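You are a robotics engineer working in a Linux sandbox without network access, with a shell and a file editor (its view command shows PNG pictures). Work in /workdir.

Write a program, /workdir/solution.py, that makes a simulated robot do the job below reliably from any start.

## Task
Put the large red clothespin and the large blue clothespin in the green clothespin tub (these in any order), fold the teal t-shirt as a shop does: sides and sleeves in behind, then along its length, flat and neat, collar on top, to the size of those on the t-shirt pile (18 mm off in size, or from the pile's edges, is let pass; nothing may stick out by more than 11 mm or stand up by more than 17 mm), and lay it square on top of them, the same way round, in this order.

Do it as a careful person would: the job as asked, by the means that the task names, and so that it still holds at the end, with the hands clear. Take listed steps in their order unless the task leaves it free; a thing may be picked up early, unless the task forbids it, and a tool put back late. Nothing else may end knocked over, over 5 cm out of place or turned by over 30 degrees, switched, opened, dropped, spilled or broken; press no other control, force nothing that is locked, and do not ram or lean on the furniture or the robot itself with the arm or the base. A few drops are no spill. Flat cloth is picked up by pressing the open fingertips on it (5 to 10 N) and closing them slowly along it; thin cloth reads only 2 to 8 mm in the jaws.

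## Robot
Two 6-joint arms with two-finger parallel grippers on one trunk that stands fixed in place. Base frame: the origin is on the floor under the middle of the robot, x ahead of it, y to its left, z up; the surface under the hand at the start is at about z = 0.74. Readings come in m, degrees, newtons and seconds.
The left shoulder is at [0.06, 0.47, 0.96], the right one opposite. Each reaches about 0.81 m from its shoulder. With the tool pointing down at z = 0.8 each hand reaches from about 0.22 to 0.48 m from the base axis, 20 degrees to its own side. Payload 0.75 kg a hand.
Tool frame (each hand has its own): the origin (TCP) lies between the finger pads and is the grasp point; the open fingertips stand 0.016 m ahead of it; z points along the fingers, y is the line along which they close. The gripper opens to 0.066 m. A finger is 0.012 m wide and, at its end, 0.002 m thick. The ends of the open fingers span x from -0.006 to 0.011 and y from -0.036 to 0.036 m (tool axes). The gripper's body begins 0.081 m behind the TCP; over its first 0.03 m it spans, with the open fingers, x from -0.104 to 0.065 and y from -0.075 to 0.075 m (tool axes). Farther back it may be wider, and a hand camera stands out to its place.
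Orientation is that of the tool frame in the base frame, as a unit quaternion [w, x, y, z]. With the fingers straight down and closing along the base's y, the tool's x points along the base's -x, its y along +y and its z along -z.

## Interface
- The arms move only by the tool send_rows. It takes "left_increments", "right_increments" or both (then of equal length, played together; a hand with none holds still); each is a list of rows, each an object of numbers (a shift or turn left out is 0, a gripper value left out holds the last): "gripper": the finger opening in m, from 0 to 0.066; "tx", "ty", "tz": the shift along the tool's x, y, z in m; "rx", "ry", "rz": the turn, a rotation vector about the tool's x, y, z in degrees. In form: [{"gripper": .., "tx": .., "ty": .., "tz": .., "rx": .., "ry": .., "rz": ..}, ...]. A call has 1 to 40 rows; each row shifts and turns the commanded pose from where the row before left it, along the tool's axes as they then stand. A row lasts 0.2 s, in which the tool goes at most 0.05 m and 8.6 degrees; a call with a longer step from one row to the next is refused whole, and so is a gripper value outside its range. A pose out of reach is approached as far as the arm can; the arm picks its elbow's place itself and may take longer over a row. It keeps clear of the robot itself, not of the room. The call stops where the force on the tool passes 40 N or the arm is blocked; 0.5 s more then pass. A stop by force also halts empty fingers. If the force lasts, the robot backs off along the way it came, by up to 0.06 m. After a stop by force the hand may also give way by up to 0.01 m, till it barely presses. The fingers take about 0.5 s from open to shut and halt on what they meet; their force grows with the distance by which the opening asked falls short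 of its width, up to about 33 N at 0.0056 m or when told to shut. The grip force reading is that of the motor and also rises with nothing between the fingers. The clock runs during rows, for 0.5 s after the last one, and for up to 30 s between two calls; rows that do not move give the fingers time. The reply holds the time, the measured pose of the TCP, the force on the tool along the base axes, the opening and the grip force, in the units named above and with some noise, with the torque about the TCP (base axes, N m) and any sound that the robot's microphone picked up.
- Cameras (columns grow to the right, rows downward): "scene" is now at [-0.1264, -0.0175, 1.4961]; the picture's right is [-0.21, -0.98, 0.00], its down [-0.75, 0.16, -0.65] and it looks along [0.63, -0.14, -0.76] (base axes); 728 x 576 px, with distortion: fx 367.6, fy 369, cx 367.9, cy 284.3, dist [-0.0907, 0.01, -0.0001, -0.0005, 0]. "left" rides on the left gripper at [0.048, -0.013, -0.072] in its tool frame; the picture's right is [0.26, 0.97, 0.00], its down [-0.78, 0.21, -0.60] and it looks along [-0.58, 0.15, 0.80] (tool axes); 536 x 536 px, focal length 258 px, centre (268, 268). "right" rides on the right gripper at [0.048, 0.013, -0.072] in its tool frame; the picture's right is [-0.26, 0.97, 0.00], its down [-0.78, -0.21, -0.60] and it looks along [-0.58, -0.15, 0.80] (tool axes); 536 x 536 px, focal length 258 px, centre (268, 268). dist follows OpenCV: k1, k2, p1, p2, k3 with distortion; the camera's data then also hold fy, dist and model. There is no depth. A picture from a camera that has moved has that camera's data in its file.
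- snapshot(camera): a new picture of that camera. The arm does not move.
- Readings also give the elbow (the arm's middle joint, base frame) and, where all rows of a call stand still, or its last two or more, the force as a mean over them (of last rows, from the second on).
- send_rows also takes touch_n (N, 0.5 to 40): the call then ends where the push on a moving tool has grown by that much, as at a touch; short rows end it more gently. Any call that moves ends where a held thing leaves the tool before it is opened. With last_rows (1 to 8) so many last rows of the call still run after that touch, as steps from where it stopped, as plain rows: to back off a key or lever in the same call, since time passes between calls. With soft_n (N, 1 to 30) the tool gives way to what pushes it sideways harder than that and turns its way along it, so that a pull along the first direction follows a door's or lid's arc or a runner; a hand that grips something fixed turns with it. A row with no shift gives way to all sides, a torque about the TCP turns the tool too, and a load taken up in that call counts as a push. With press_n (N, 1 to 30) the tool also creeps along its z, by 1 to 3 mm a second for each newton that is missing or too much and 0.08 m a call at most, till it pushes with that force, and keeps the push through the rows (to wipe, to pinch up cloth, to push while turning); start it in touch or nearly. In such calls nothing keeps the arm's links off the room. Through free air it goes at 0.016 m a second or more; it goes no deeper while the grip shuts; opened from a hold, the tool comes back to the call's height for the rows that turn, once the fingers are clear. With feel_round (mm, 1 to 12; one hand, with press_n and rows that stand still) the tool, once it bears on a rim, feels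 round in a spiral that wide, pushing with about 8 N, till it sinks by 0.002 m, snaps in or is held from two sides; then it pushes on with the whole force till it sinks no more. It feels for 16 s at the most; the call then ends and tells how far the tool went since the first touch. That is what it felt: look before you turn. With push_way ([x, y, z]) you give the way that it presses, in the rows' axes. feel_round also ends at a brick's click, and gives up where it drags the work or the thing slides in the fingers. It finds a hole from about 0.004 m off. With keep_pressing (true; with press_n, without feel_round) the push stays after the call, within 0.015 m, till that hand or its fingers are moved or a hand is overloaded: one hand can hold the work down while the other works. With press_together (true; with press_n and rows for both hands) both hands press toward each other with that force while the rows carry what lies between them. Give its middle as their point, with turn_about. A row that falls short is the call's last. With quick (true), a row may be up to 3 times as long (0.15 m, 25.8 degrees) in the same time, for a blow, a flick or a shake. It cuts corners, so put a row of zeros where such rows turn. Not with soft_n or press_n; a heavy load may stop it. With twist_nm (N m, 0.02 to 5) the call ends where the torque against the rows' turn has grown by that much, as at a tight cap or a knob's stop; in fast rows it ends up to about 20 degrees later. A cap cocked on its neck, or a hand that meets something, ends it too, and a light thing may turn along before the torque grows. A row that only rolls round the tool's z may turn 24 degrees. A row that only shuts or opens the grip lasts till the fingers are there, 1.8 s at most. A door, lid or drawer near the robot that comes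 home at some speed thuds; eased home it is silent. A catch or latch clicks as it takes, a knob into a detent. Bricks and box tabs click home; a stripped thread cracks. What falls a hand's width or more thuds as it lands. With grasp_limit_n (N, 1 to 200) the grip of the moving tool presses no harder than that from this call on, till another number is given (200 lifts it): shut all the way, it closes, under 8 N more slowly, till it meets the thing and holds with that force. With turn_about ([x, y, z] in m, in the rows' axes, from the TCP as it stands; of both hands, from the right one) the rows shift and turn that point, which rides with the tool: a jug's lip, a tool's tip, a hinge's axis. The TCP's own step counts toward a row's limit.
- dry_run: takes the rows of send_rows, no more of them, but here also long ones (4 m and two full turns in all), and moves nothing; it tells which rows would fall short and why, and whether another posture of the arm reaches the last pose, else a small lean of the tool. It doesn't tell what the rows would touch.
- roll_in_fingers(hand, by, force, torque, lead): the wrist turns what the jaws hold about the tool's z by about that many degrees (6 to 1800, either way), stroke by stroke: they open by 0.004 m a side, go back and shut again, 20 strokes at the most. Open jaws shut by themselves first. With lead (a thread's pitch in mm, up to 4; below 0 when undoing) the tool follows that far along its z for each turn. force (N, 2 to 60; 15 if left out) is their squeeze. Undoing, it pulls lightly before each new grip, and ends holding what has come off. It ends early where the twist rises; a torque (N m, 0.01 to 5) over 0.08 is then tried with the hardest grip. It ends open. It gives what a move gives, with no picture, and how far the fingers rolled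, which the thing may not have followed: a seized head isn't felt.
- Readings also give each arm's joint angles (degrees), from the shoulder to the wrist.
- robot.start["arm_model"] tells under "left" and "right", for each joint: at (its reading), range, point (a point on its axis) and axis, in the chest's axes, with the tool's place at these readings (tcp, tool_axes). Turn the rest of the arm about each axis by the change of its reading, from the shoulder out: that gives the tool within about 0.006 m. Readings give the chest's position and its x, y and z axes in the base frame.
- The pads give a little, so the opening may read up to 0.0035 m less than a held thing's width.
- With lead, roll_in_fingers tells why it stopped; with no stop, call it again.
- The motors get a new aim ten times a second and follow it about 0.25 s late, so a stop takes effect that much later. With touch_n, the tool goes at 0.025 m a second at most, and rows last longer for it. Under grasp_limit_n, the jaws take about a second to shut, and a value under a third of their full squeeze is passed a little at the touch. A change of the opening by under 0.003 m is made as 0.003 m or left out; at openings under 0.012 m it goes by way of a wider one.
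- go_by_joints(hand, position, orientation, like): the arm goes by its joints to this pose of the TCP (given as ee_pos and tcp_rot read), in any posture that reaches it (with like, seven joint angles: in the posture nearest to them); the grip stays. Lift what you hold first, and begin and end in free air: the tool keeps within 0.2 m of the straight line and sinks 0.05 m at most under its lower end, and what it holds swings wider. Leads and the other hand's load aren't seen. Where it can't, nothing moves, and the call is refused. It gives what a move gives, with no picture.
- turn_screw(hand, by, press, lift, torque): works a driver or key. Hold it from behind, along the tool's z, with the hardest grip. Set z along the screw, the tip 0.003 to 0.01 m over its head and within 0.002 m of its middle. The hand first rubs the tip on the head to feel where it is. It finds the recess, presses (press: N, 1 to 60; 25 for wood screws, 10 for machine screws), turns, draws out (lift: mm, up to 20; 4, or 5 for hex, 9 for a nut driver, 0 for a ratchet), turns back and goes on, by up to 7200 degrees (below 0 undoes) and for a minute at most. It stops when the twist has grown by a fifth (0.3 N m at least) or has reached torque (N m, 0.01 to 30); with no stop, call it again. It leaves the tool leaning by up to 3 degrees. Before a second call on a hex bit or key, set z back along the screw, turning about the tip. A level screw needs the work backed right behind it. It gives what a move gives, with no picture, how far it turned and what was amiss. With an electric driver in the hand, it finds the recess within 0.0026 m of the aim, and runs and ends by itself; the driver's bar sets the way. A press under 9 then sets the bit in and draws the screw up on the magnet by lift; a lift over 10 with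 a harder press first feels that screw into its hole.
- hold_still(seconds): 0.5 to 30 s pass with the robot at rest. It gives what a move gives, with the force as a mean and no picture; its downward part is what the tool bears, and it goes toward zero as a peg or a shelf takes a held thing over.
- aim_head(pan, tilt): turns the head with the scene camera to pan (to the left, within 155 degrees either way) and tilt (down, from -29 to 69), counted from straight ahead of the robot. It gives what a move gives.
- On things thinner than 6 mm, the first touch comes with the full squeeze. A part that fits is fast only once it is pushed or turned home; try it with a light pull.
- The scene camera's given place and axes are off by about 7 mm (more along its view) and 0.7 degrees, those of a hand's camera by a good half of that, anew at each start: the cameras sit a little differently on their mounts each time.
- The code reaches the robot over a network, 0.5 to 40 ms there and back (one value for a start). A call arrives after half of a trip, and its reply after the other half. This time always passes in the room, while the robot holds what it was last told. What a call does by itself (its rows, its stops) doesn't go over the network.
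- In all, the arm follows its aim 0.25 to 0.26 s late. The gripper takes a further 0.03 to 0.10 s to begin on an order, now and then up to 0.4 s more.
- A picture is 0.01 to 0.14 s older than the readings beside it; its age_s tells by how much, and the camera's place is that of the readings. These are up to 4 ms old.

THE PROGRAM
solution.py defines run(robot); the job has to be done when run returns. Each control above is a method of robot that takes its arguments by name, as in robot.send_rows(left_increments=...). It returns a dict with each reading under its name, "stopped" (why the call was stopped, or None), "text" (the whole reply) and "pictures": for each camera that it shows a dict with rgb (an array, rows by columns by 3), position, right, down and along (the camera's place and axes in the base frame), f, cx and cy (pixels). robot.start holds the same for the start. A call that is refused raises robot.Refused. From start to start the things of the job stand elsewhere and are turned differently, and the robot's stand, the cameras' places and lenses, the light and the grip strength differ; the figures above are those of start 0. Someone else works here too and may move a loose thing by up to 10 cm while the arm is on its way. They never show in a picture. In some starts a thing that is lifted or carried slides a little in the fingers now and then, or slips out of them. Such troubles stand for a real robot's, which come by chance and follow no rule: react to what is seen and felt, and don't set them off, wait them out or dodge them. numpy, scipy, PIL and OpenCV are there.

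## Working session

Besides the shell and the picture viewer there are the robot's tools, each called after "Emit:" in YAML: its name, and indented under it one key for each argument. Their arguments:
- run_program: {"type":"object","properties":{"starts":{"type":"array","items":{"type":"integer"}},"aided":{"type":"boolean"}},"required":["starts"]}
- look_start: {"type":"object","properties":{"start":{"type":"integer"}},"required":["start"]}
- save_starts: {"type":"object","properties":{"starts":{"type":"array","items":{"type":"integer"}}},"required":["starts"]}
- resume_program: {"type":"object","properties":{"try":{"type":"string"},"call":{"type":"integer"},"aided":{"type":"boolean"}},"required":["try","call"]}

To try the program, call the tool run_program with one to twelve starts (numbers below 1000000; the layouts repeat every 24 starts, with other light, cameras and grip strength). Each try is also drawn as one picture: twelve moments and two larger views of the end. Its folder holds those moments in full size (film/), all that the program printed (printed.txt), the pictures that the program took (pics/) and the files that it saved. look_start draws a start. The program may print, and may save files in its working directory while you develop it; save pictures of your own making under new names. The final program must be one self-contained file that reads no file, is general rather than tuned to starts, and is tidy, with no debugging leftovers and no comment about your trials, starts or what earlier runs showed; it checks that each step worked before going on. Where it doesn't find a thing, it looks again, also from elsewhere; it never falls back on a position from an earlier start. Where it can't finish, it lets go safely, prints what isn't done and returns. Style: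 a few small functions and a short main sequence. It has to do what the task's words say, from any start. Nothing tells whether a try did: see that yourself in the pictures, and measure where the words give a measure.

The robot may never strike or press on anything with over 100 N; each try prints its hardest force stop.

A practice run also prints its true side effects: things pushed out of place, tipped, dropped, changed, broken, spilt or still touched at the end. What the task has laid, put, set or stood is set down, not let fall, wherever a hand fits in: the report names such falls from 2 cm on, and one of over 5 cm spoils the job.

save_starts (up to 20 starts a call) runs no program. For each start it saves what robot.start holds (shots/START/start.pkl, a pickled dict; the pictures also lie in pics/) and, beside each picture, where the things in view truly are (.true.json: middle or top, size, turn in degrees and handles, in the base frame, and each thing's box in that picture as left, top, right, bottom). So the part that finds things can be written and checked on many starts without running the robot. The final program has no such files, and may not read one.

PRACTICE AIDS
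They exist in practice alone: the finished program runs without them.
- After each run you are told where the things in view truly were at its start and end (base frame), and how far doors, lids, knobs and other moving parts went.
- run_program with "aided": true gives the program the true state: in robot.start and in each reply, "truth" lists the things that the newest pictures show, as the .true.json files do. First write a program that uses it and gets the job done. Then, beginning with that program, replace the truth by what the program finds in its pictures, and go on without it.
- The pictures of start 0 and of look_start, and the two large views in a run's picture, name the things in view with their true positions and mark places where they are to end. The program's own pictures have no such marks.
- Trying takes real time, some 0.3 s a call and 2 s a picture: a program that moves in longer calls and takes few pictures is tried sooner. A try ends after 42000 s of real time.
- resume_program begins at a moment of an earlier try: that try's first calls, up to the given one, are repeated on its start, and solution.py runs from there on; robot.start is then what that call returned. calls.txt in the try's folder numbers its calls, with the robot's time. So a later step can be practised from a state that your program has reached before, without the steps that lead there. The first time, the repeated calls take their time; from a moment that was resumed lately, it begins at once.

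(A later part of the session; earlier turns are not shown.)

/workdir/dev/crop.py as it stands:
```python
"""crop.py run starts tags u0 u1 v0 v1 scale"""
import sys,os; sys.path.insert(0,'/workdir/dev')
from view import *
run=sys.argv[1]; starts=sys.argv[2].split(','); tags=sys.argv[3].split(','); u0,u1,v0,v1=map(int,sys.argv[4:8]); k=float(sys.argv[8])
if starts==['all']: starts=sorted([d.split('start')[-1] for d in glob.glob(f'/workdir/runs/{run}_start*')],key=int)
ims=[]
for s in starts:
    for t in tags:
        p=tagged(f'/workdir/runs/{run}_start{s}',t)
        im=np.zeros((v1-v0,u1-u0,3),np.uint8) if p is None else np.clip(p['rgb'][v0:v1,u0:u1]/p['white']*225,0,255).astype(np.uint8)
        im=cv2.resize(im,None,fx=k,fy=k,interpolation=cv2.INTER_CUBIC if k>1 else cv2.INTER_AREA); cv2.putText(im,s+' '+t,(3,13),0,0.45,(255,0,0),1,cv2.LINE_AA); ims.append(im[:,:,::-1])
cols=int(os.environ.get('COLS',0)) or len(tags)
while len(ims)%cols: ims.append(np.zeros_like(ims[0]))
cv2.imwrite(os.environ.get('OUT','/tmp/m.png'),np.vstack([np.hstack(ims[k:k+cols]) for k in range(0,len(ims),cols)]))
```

View /tmp/m1.png

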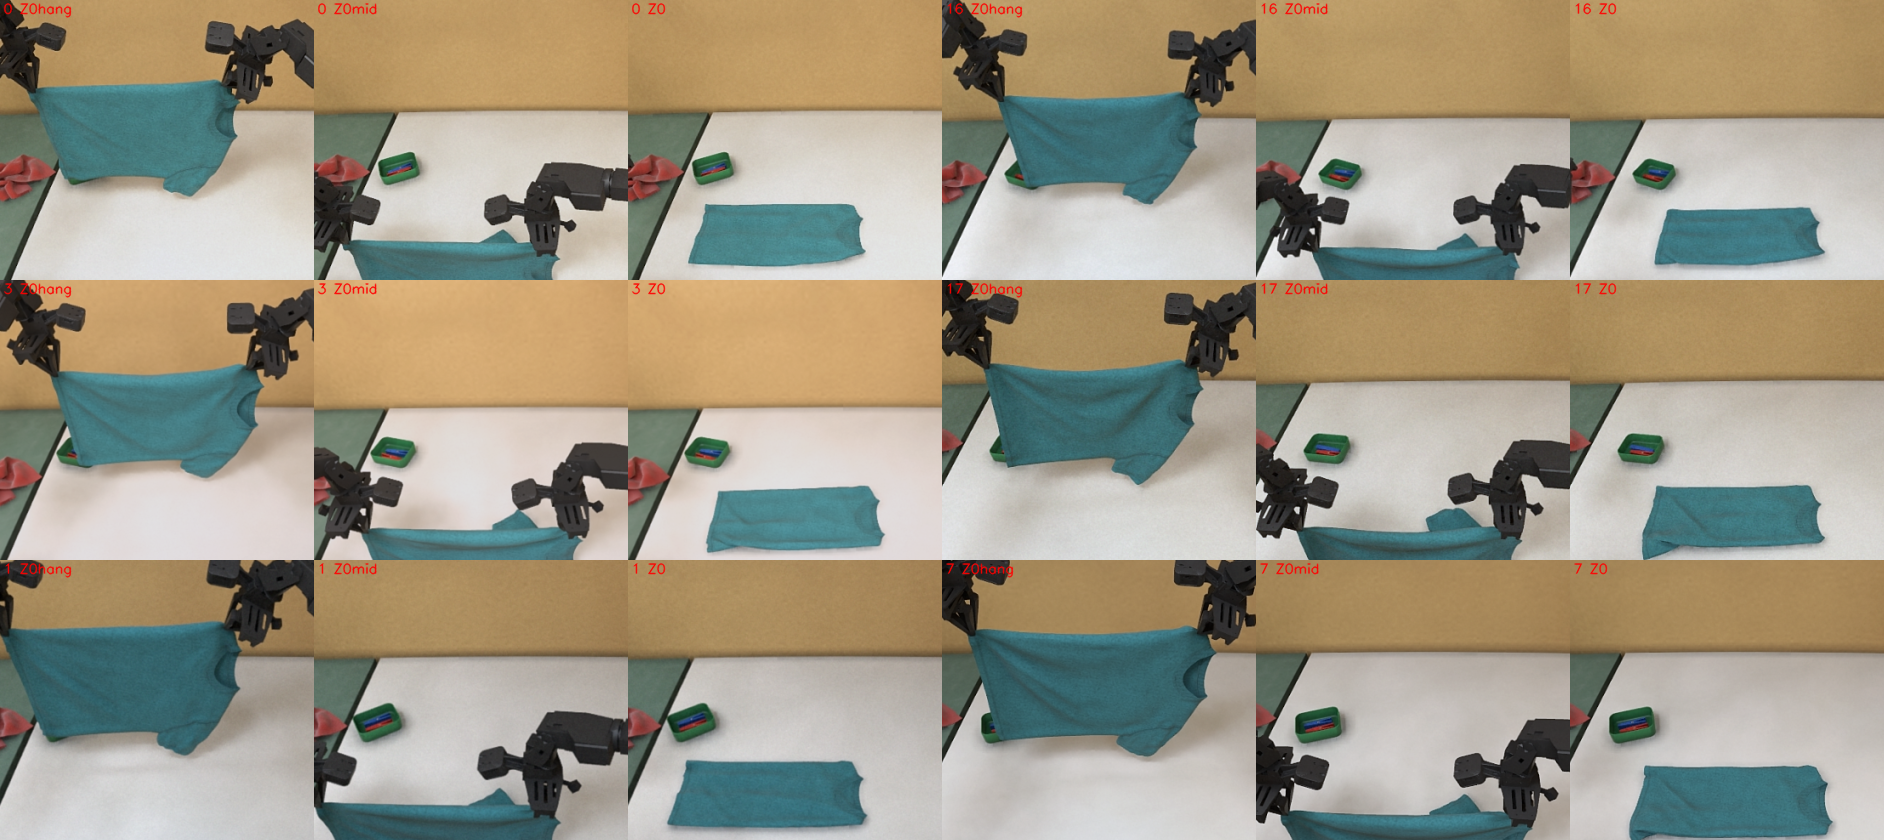

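```bash
cd /workdir; for s in 3 6; do echo "== $s"; grep -v '!!' runs/016_start$s/log.txt | sed -n '/Z result/,/scene pack /p' | sed 's/snap scene//; s/open=.*//' | cut -c1-190; grep 'scene Z' runs/016_start$s/log.txt | tail -1; done; OUT=/tmp/m1.png COLS=4 python3 dev/crop.py 016 3,6 Mup,Mhang,Mmid,Mlaid 230 500 100 420 1.7; OUT=/tmp/m2.png COLS=6 python3 dev/crop.py 016 3,6 Ml,Mr,Mhangr 0 536 0 536 0.6
```

```text
== 3
Z result -0.178 0.194 -88.691 0.483
collar [ 0.474 -0.071  0.   ] [ 0.366 -0.071  0.   ] 0.108 -0.103
#54 t=120.0 r=832 l [0.496 0.395 0.774] [-88   0   0] err=[-5  1 -2] F=[-1.2, 0.4, 3.5] w=0.0424
#54 t=120.0 r=832 r [ 0.513 -0.044  0.779] [91 -1 17] err=[-2  0  1] F=[-13.3, -10.4, 3.0] w=0.0405
#55 snap left Z10prel
offset 0 -4 0.914
#56 snap right Z10prer
offset -7 -1 0.916
#57 t=122.6 r=868 l [0.507 0.387 0.759] [-89   1   0] err=[ 3 -3 13] F=[-10.4, 2.5, 23.9] w=0.0069
#57 t=122.6 r=868 r [ 0.512 -0.04   0.759] [92  0 18] err=[ 4  4 11] F=[5.9, 3.9, 7.0] w=0.0031
#58 snap left Z10l
#59 snap right Z10r
pinched Z10 [0.0069, 0.0031]
#60 t=126.5 r=921 l [0.477 0.394 1.16 ] [-91  -1   0] err=[-1 -6 -6] F=[-12.6, 1.2, -10.5] w=0.0056
#60 t=126.5 r=921 r [ 0.475 -0.045  1.152] [90 27 27] err=[ -3   3 -14] F=[-1.2, -0.7, -4.5] w=0.0031
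#61  Z1hang own=[[0.49, 0.412, 1.105], [0.451, 0.42, 0.914], [0.483, 0.062, 0.793], [0.488, 0.024, 0.99]] neck=[0.493, -0.053, 1.049] 
#62 t=130.4 r=962 l [0.226 0.399 0.922] [-91   0   0] err=[-2 -1  1] F=[0.1, -3.0, 3.6] w=0.0056
#62 t=130.4 r=962 r [ 0.226 -0.046  0.926] [90  1  1] err=[-2  2  4] F=[0.4, 2.0, 2.4] w=0.0031
#63  Z1mid own=[[0.245, 0.408, 0.872], [0.257, 0.415, 0.742], [0.375, 0.061, 0.746], [0.231, 0.02, 0.758]] neck=[0.221, -0.065, 0.823] 
#64 t=133.9 r=1006 l [0.495 0.394 0.763] [-91  -1   0] err=[-10  -6  -5] F=[-7.8, 0.3, 3.2] w=0.0057
#64 t=133.9 r=1006 r [ 0.501 -0.047  0.769] [90  6  5] err=[-4  2  1] F=[-12.3, -10.3, 2.8] w=0.0031
#65 t=135.3 r=1027 l [0.497 0.396 0.762] [-91  -1   0] err=[-8 -4 -9] F=[-2.9, 0.0, 1.0] w=0.0217
#65 t=135.3 r=1027 r [ 0.502 -0.047  0.77 ] [90  5  5] err=[-3  2 -1] F=[-11.6, -10.0, 1.8] w=0.0216
#66 t=138.6 r=1045 l [0.331 0.498 0.995] [-2 -1  0] err=[ 1 -2 -5] F=[7.5, 0.2, 1.6] w=0.0216
#66 t=138.6 r=1045 r [ 0.33  -0.498  0.996] [0 0 1] err=[ 0  2 -4] F=[5.2, -1.2, -0.1] w=0.0216
#67  Z1 own=[[0.45, 0.405, 0.742], [0.307, 0.411, 0.741], [0.443, 0.074, 0.741], [0.364, 0.028, 0.75]] neck=[0.419, -0.061, 0.742] 
Z result -0.207 0.223 -88.552 0.483
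collar [ 0.474 -0.07   0.   ] [ 0.365 -0.069  0.   ] 0.109 -0.104
#68 t=142.2 r=1050 l [0.511 0.398 0.772] [-90  -1   0] err=[-5  0 -4] F=[-0.8, 0.7, 3.0] w=0.0417
#68 t=142.2 r=1050 r [ 0.513 -0.043  0.78 ] [90  0 17] err=[-3  1  1] F=[-13.2, -10.8, 1.5] w=0.0416
#69 snap left Z20prel
offset -3 -7 0.923
#70 snap right Z20prer
offset -7 0 0.913
#71 t=144.3 r=1079 l [0.52  0.389 0.759] [-91   1   0] err=[ 4 -2 13] F=[-8.6, 1.4, 24.8] w=0.0076
#71 t=144.3 r=1079 r [ 0.513 -0.04   0.76 ] [90  1 18] err=[ 3  4 11] F=[-9.3, -8.4, 8.4] w=0.0032
#72 snap left Z20l
#73 snap right Z20r
pinched Z20 [0.0076, 0.0032]
#74 t=148.4 r=1131 l [0.508 0.395 1.157] [-91   7  -1] err=[ 0 -5 -9] F=[-5.4, 0.6, -3.4] w=0.0036
#74 t=148.4 r=1131 r [ 0.505 -0.046  1.161] [90 32 31] err=[-2  2 -5] F=[-3.0, -3.1, -1.3] w=0.0032
#75  Z2hang own=[[0.523, 0.408, 1.089], [0.476, 0.415, 0.911], [0.505, 0.051, 0.798], [0.52, 0.018, 0.995]] neck=[0.533, -0.056, 1.056] 
#76 t=152.3 r=1173 l [0.255 0.399 0.92 ] [-91   0   0] err=[-3 -1 -1] F=[0.1, -3.0, 3.9] w=0.0036
#76 t=152.3 r=1173 r [ 0.257 -0.045  0.926] [90  0  0] err=[-1  3  5] F=[0.2, 0.5, 2.2] w=0.0031
#77  Z2mid own=[[0.262, 0.407, 0.852], [0.287, 0.416, 0.742], [0.404, 0.057, 0.748], [0.264, 0.022, 0.752]] neck=[0.249, -0.065, 0.822] 
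#78 t=155.5 r=1210 l [0.497 0.394 0.763] [-91  -1   0] err=[-8 -6 -5] F=[-8.4, 0.1, 4.0] w=0.0036
#78 t=155.5 r=1210 r [ 0.5   -0.045  0.77 ] [90  5  5] err=[-5  3  2] F=[-11.5, -9.3, 2.9] w=0.0031
#79 t=157.0 r=1227 l [0.497 0.396 0.763] [-91  -1   0] err=[-8 -4 -8] F=[-4.2, -0.6, 0.7] w=0.0225
#79 t=157.0 r=1227 r [ 0.502 -0.046  0.772] [90  6  5] err=[-3  2  1] F=[-6.5, -5.9, 2.0] w=0.0216
#80 t=160.3 r=1239 l [0.331 0.498 0.993] [-2 -1  0] err=[ 1 -2 -7] F=[6.7, -0.2, 1.5] w=0.0225
#80 t=160.3 r=1239 r [ 0.33  -0.498  0.996] [0 0 1] err=[ 0  2 -4] F=[5.2, 0.1, 0.3] w=0.0216
#81  Z2 own=[[0.443, 0.405, 0.742], [0.351, 0.413, 0.742], [0.472, 0.067, 0.741], [0.354, 0.023, 0.751]] neck=[0.418, -0.061, 0.742] 
Z result -0.177 0.204 -89.914 0.482
strip [0.414 0.41  0.   ] -89.655 0.101 0.48
#82 t=164.6 r=1243 l [0.488 0.021 0.771] [-90  -1 -43] err=[-11   3 -12] F=[-8.1, 6.4, 4.1] w=0.0605
#82 t=164.6 r=1243 r [0.338 0.004 0.783] [-90   5   0] err=[ 1 -1  2] F=[-5.4, -9.1, 1.7] w=0.0596
#83 snap left Mprel
offset -8 -4 0.878
#84 snap right Mprer
offset -3 0 0.942
#85 t=167.5 r=1274 l [0.471 0.011 0.751] [-90 -19 -45] err=[-2 -1  3] F=[-7.9, 6.0, 10.8] w=0.0055
#85 t=167.5 r=1274 r [0.361 0.016 0.758] [-89  25   2] err=[ 2 10 14] F=[0.1, 3.2, 8.8] w=0.0035
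#86 snap left Ml
#87 snap right Mr
pinched M [0.0055, 0.0035]
span 0.1 23.994
#88 t=171.1 r=1319 l [0.473 0.102 1.157] [-89 -20 -63] err=[  0  -5 -24] F=[4.5, -2.8, -2.4] w=0.0053
#88 t=171.1 r=1319 r [0.354 0.108 1.167] [-89  43  39] err=[  0   2 -14] F=[-1.1, -2.2, -4.5] w=0.0034
#89  Mup own=[[0.479, 0.143, 0.793], [0.295, 0.154, 0.781], [0.393, 0.116, 1.014], [0.469, 0.065, 1.037]] neck=[0.416, 0.057, 1.122] 
#90 t=175.5 r=1364 l [0.515 0.121 1.166] [-41  -2 -59] err=[ -5  -6 -13] F=[-14.7, 5.7, -8.3] w=0.0052
#90 t=175.5 r=1364 r [ 0.519 -0.009  1.178] [39 12 70] err=[-1 -2 -1] F=[-13.4, -8.2, -5.1] w=0.0034
#91  Mhang own=[[0.5, 0.159, 0.803], [0.501, -0.004, 0.765], [0.555, 0.028, 1.021], [0.521, 0.115, 1.044]] neck=[0.555, 0.055, 1.122] 
#92 snap right Mhangr
#93 t=181.4 r=1414 l [0.253 0.129 0.871] [-40  -1 -59] err=[-12   2  -7] F=[-4.7, 1.5, 3.1] w=0.0052
#93 t=181.4 r=1414 r [ 0.261 -0.008  0.88 ] [40  0 60] err=[-4 -2  1] F=[-4.2, -4.4, 3.5] w=0.0034
#94  Mmid own=[[0.499, 0.176, 0.755], [0.536, 0.001, 0.742], [0.316, 0.007, 0.75], [0.281, 0.13, 0.753]] neck=[0.298, 0.055, 0.822] 
#95 t=185.0 r=1454 l [0.443 0.124 0.763] [ -1  -1 -45] err=[-13   0  -8] F=[-5.8, 3.6, 4.7] w=0.005
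#95 t=185.0 r=1454 r [ 0.451 -0.003  0.774] [ 1  0 46] err=[-4  2  2] F=[-7.6, -5.6, 3.7] w=0.0034
#96  Mlaid own=[[0.502, 0.174, 0.753], [0.541, 0.001, 0.742], [0.334, 0.013, 0.744], [0.331, 0.107, 0.747]] neck=[0.433, 0.052, 0.745] 
#97 t=186.9 r=1470 l [0.446 0.178 0.763] [  0  -2 -45] err=[ -9  -1 -16] F=[7.6, -3.6, -5.6] w=0.02
#97 t=186.9 r=1470 r [ 0.453 -0.059  0.77 ] [ 0 -1 45] err=[ -3   1 -10] F=[7.0, 6.2, -6.1] w=0.0199
#98 t=190.0 r=1476 l [0.328 0.496 0.992] [ 0 -1 -1] err=[-2 -4 -8] F=[2.0, -0.3, -2.6] w=0.02
#98 t=190.0 r=1476 r [ 0.328 -0.498  0.995] [0 0 1] err=[-2  2 -5] F=[4.8, -0.6, -0.7] w=0.0199
#99  pack own=[[0.502, 0.177, 0.752], [0.543, 0.0, 0.742], [0.334, 0.011, 0.744], [0.33, 0.107, 0.747]] neck=[0.436, 0.046, 0.745] 
#81 snap scene Z2 own=[[0.443, 0.405, 0.742], [0.351, 0.413, 0.742], [0.472, 0.067, 0.741], [0.354, 0.023, 0.751]] neck=[0.418, -0.061, 0.742] open=0.52 top=0.76 
== 6
Z result -0.178 0.218 -89.969 0.482
strip [0.41 0.41 0.  ] -89.854 0.108 0.48
#53 t=117.9 r=833 l [0.516 0.011 0.783] [-89  -6 -44] err=[-2  3 -1] F=[-13.0, 8.1, 4.9] w=0.0448
#53 t=117.9 r=833 r [ 0.325 -0.004  0.787] [-90   7   0] err=[3 1 6] F=[0.7, 1.2, 1.7] w=0.0452
#54 snap left Mprel
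offset 7 -12 0.935
#55 snap right Mprer
offset -3 -1 0.939
#56 t=119.1 r=846 l [ 0.531 -0.006  0.787] [-90  -4 -46] err=[26  0 38] F=[-30.8, 20.8, 12.7] w=0.0448
#56 t=119.1 r=846 r [ 0.323 -0.006  0.76 ] [-90   7   0] err=[-15   0  15] F=[-3.7, -6.9, 11.2] w=0.0452
#57 t=119.7 r=853 l [ 0.532 -0.007  0.789] [-90  -4 -46] err=[27 -1 41] F=[3.8, -2.9, 0.6] w=0.0448
#57 t=119.7 r=853 r [ 0.322 -0.005  0.76 ] [-90   7   0] err=[-16   0  14] F=[0.0, 1.2, 0.7] w=0.0403
#58 snap left Ml
#59 snap right Mr
pinched M [0.0448, 0.0403]
#60 t=121.1 r=868 l [0.515 0.007 0.789] [-90  -5 -45] err=[-3 -1  5] F=[-6.7, 4.1, 2.5] w=0.0448
#60 t=121.1 r=868 r [ 0.325 -0.001  0.788] [-90   7   1] err=[3 3 7] F=[1.9, 1.0, 2.2] w=0.0433
#61 snap left Mprel
offset 7 -11 0.939
#62 snap right Mprer
offset -5 -4 0.937
#63 t=122.6 r=880 l [ 0.532 -0.003  0.775] [-90  -4 -46] err=[27 -1 27] F=[-4.3, 3.3, 8.0] w=0.0399
#63 t=122.6 r=880 r [ 0.321 -0.009  0.76 ] [-90   7   1] err=[-16   2  14] F=[-4.6, -7.8, 8.9] w=0.0395
#64 t=123.5 r=893 l [ 0.527 -0.001  0.767] [-89  -5 -46] err=[22  2 18] F=[8.0, -3.9, 7.4] w=0.0228
#64 t=123.5 r=893 r [ 0.324 -0.006  0.759] [-89   8   1] err=[-12   4  13] F=[-9.5, -14.4, 20.8] w=0.022
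#65 t=124.2 r=904 l [ 0.523 -0.003  0.767] [-89  -6 -46] err=[17  0 19] F=[8.9, -4.9, 9.9] w=0.0015
#65 t=124.2 r=904 r [0.338 0.002 0.76 ] [-89  11   2] err=[ 1 12 14] F=[-6.6, -8.6, 25.3] w=0.0038
#66 snap left Ml
#67 snap right Mr
pinched M [0.0015, 0.0038]
span 0.148 10.112
#68 t=127.9 r=958 l [0.507 0.079 1.16 ] [-89 -17 -73] err=[  5 -12 -32] F=[-10.0, 3.1, -5.2] w=0.0015
#68 t=127.9 r=958 r [0.354 0.095 1.135] [-91  28  38] err=[ 14   5 -58] F=[-0.4, 0.3, -4.5] w=0.0034
#69  Mup own=[[0.457, 0.124, 0.742], [0.319, 0.174, 0.749], [0.388, 0.12, 0.982], [0.52, 0.043, 1.004]] neck=[0.378, 0.073, 1.07] 
#70 t=132.4 r=1016 l [0.523 0.137 1.17 ] [-41  -3 -58] err=[  3 -14 -20] F=[6.5, -2.5, 4.6] w=0.0015
#70 t=132.4 r=1016 r [ 0.528 -0.033  1.152] [37  8 67] err=[  8  -2 -37] F=[-8.7, -4.9, -2.6] w=0.0034
#71  Mhang own=[[0.476, 0.14, 0.742], [0.48, -0.074, 0.742], [0.522, 0.004, 0.978], [0.536, 0.13, 1.016]] neck=[0.581, 0.033, 1.124] 
#72 snap right Mhangr
#73 t=138.2 r=1091 l [0.254 0.155 0.88 ] [-40  -3 -57] err=[-11   4  -9] F=[-5.0, 2.4, 3.8] w=0.0015
#73 t=138.2 r=1091 r [ 0.263 -0.042  0.862] [38  0 57] err=[ -2 -11 -27] F=[-4.0, -2.8, 3.8] w=0.0034
#74  Mmid own=[[0.423, 0.168, 0.742], [0.458, -0.066, 0.741], [0.325, 0.014, 0.75], [0.285, 0.141, 0.758]] neck=[0.31, 0.023, 0.82] 
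#75 t=141.8 r=1148 l [0.454 0.149 0.762] [ -1  -3 -45] err=[-12   1 -10] F=[-7.8, 3.9, 8.3] w=0.0015
#75 t=141.8 r=1148 r [ 0.461 -0.032  0.76 ] [ 0  0 46] err=[ -5  -4 -11] F=[-5.7, -2.0, 14.2] w=0.0034
#76  Mlaid own=[[0.439, 0.17, 0.742], [0.513, -0.054, 0.741], [0.381, 0.017, 0.746], [0.327, 0.123, 0.75]] neck=[0.471, 0.033, 0.749] 
#77 t=143.5 r=1175 l [0.454 0.18  0.765] [ -1  -3 -45] err=[-12  -8 -14] F=[6.6, -5.3, -0.8] w=0.019
#77 t=143.5 r=1175 r [ 0.459 -0.066  0.764] [ 0 -1 45] err=[ -7   3 -15] F=[6.0, 9.7, 7.9] w=0.0186
#78 t=146.6 r=1190 l [0.338 0.497 0.998] [-1 -2  1] err=[ 8 -3 -2] F=[4.8, -0.1, 0.4] w=0.0198
#78 t=146.6 r=1190 r [ 0.33  -0.502  0.989] [-1 -2 -2] err=[  0  -2 -11] F=[6.9, -0.5, 1.4] w=0.0205
#79  pack own=[[0.454, 0.156, 0.742], [0.514, -0.075, 0.741], [0.385, -0.01, 0.746], [0.337, 0.109, 0.749]] neck=[0.474, -0.001, 0.749] 
#52 snap scene Z0 own=[[0.47, 0.397, 0.742], [0.36, 0.411, 0.741], [0.461, 0.085, 0.741], [0.394, 0.015, 0.745]] neck=[0.391, -0.067, 0.742] open=0.56 top=0.767 
```

View /tmp/m1.png

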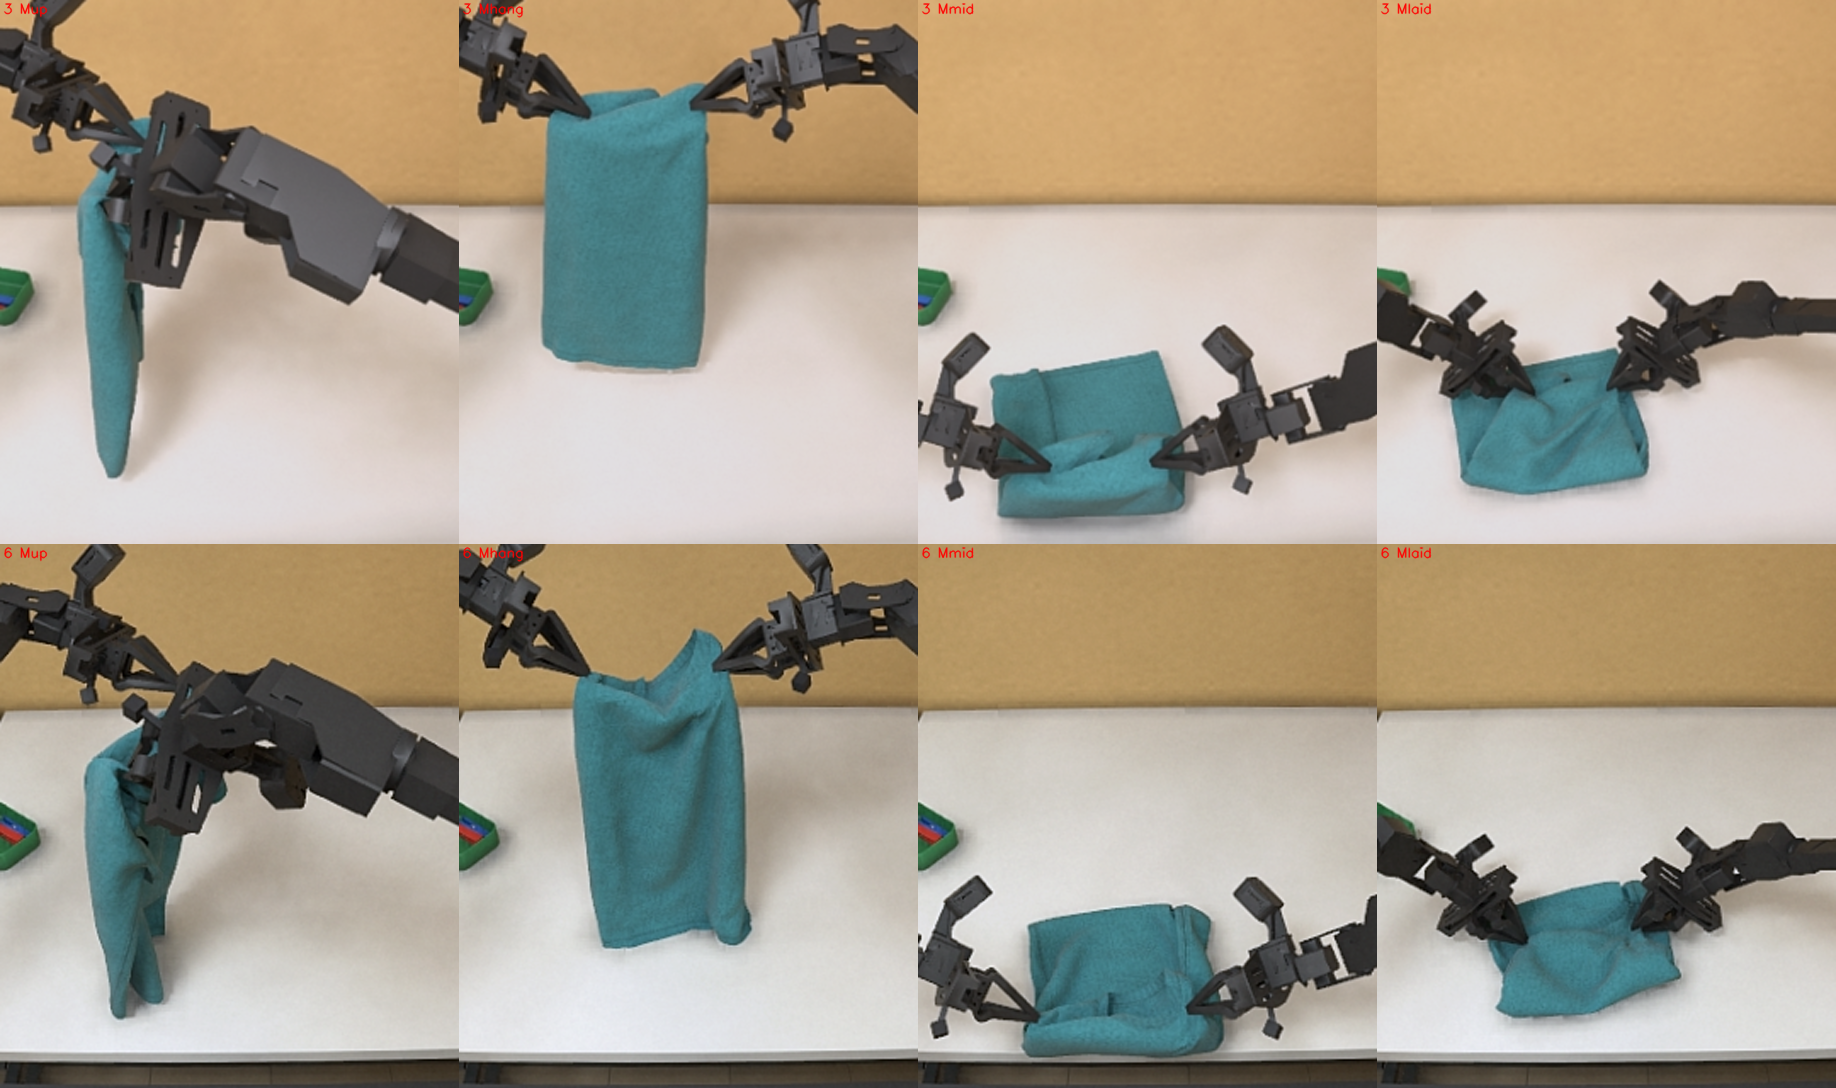

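```bash
cd /workdir; for s in 0 1 3 4 5 6 7 10 15 16 17 23; do echo "$s $(grep -m1 variant runs/017_start$s/log.txt) $(grep -E '^pinched [MET]|^contact' runs/017_start$s/log.txt | tr '\n' ' ' | sed 's/np.float64//g' | cut -c1-260)"; done; grep -h 'scene pack ' runs/016_start3/log.txt runs/016_start6/log.txt | sed 's/.*open/open/' | cut -c1-40; OUT=/tmp/m1.png COLS=4 python3 dev/crop.py 017 1,6,0,5 Ml,Mr 0 536 100 536 0.8; grep '!!' runs/017_start*/log.txt | sed 's/.*!! //' | cut -c1-110 | sed 's/[0-9.]\+/N/g' | sort | uniq -c | sort -rn | head
```

```text
0 variant D1 contact {'left': (0.007492918224755951), 'right': (0.004374275865047239)} pinched M [0.0042, 0.0038] 
1 variant D2 contact {'right': (0.007729629998784016)} contact {'left': (0.012229629998783964)} pinched M [0.0072, 0.005] 
3 variant T2 pinched E [0.0036, 0.0064] pinched M [0.0053, 0.0085] pinched T [0.0069, 0.0071] 
4 variant T4 pinched M [0.0059, 0.0054] pinched T [0.0086, 0.0083] 
5 variant D1 contact {'left': (0.0035929182247559366), 'right': (0.007174275865047264)} pinched M [0.0064, 0.0037] 
6 variant D2 contact {'right': (0.010229629998783962)} contact {'left': (0.011929629998783997)} pinched M [0.0046, 0.0057] 
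7 variant T2 pinched E [0.0081, 0.007] pinched M [0.0054, 0.0051] pinched T [0.0073, 0.0089] 
10 variant T1 contact {'right': (0.008751523703228403)} contact {'left': (0.015329629998784067)} pinched M [0.0041, 0.0065] pinched T [0.0, 0.0054] 
15 variant D2 contact {'right': (0.006836147817392058)} contact {'left': (0.013229629998783965)} pinched M [0.0042, 0.0061] 
16 variant T2 pinched E [0.0038, 0.0078] pinched M [0.0067, 0.0075] pinched T [0.0081, 0.007] 
17 variant T4 pinched M [0.0065, 0.0043] pinched T [0.0074, 0.0037] 
23 variant T1 contact {'right': (0.010551523703228316)} contact {'left': (0.011029629998783985)} pinched M [0.0041, 0.0052] pinched T [0.007, 0.0064] 
open=0.33 top=0.781 [[0.294, 0.187, 0.76
open=0.33 top=0.789 [[0.334, 0.152, 0.75
      2 left hand out of reach, approached as far as the arm can: row N (row N: the arm would meet the robot's body;
      2 left hand out of reach, approached as far as the arm can: row N (row N: joint N at its end (N is at the shou
      1 left hand out of reach, approached as far as the arm can: row N (row N: the arm is stretched; short by N 
      1 left hand out of reach, approached as far as the arm can: row N (row N: joint N at its end (N is at the should
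```

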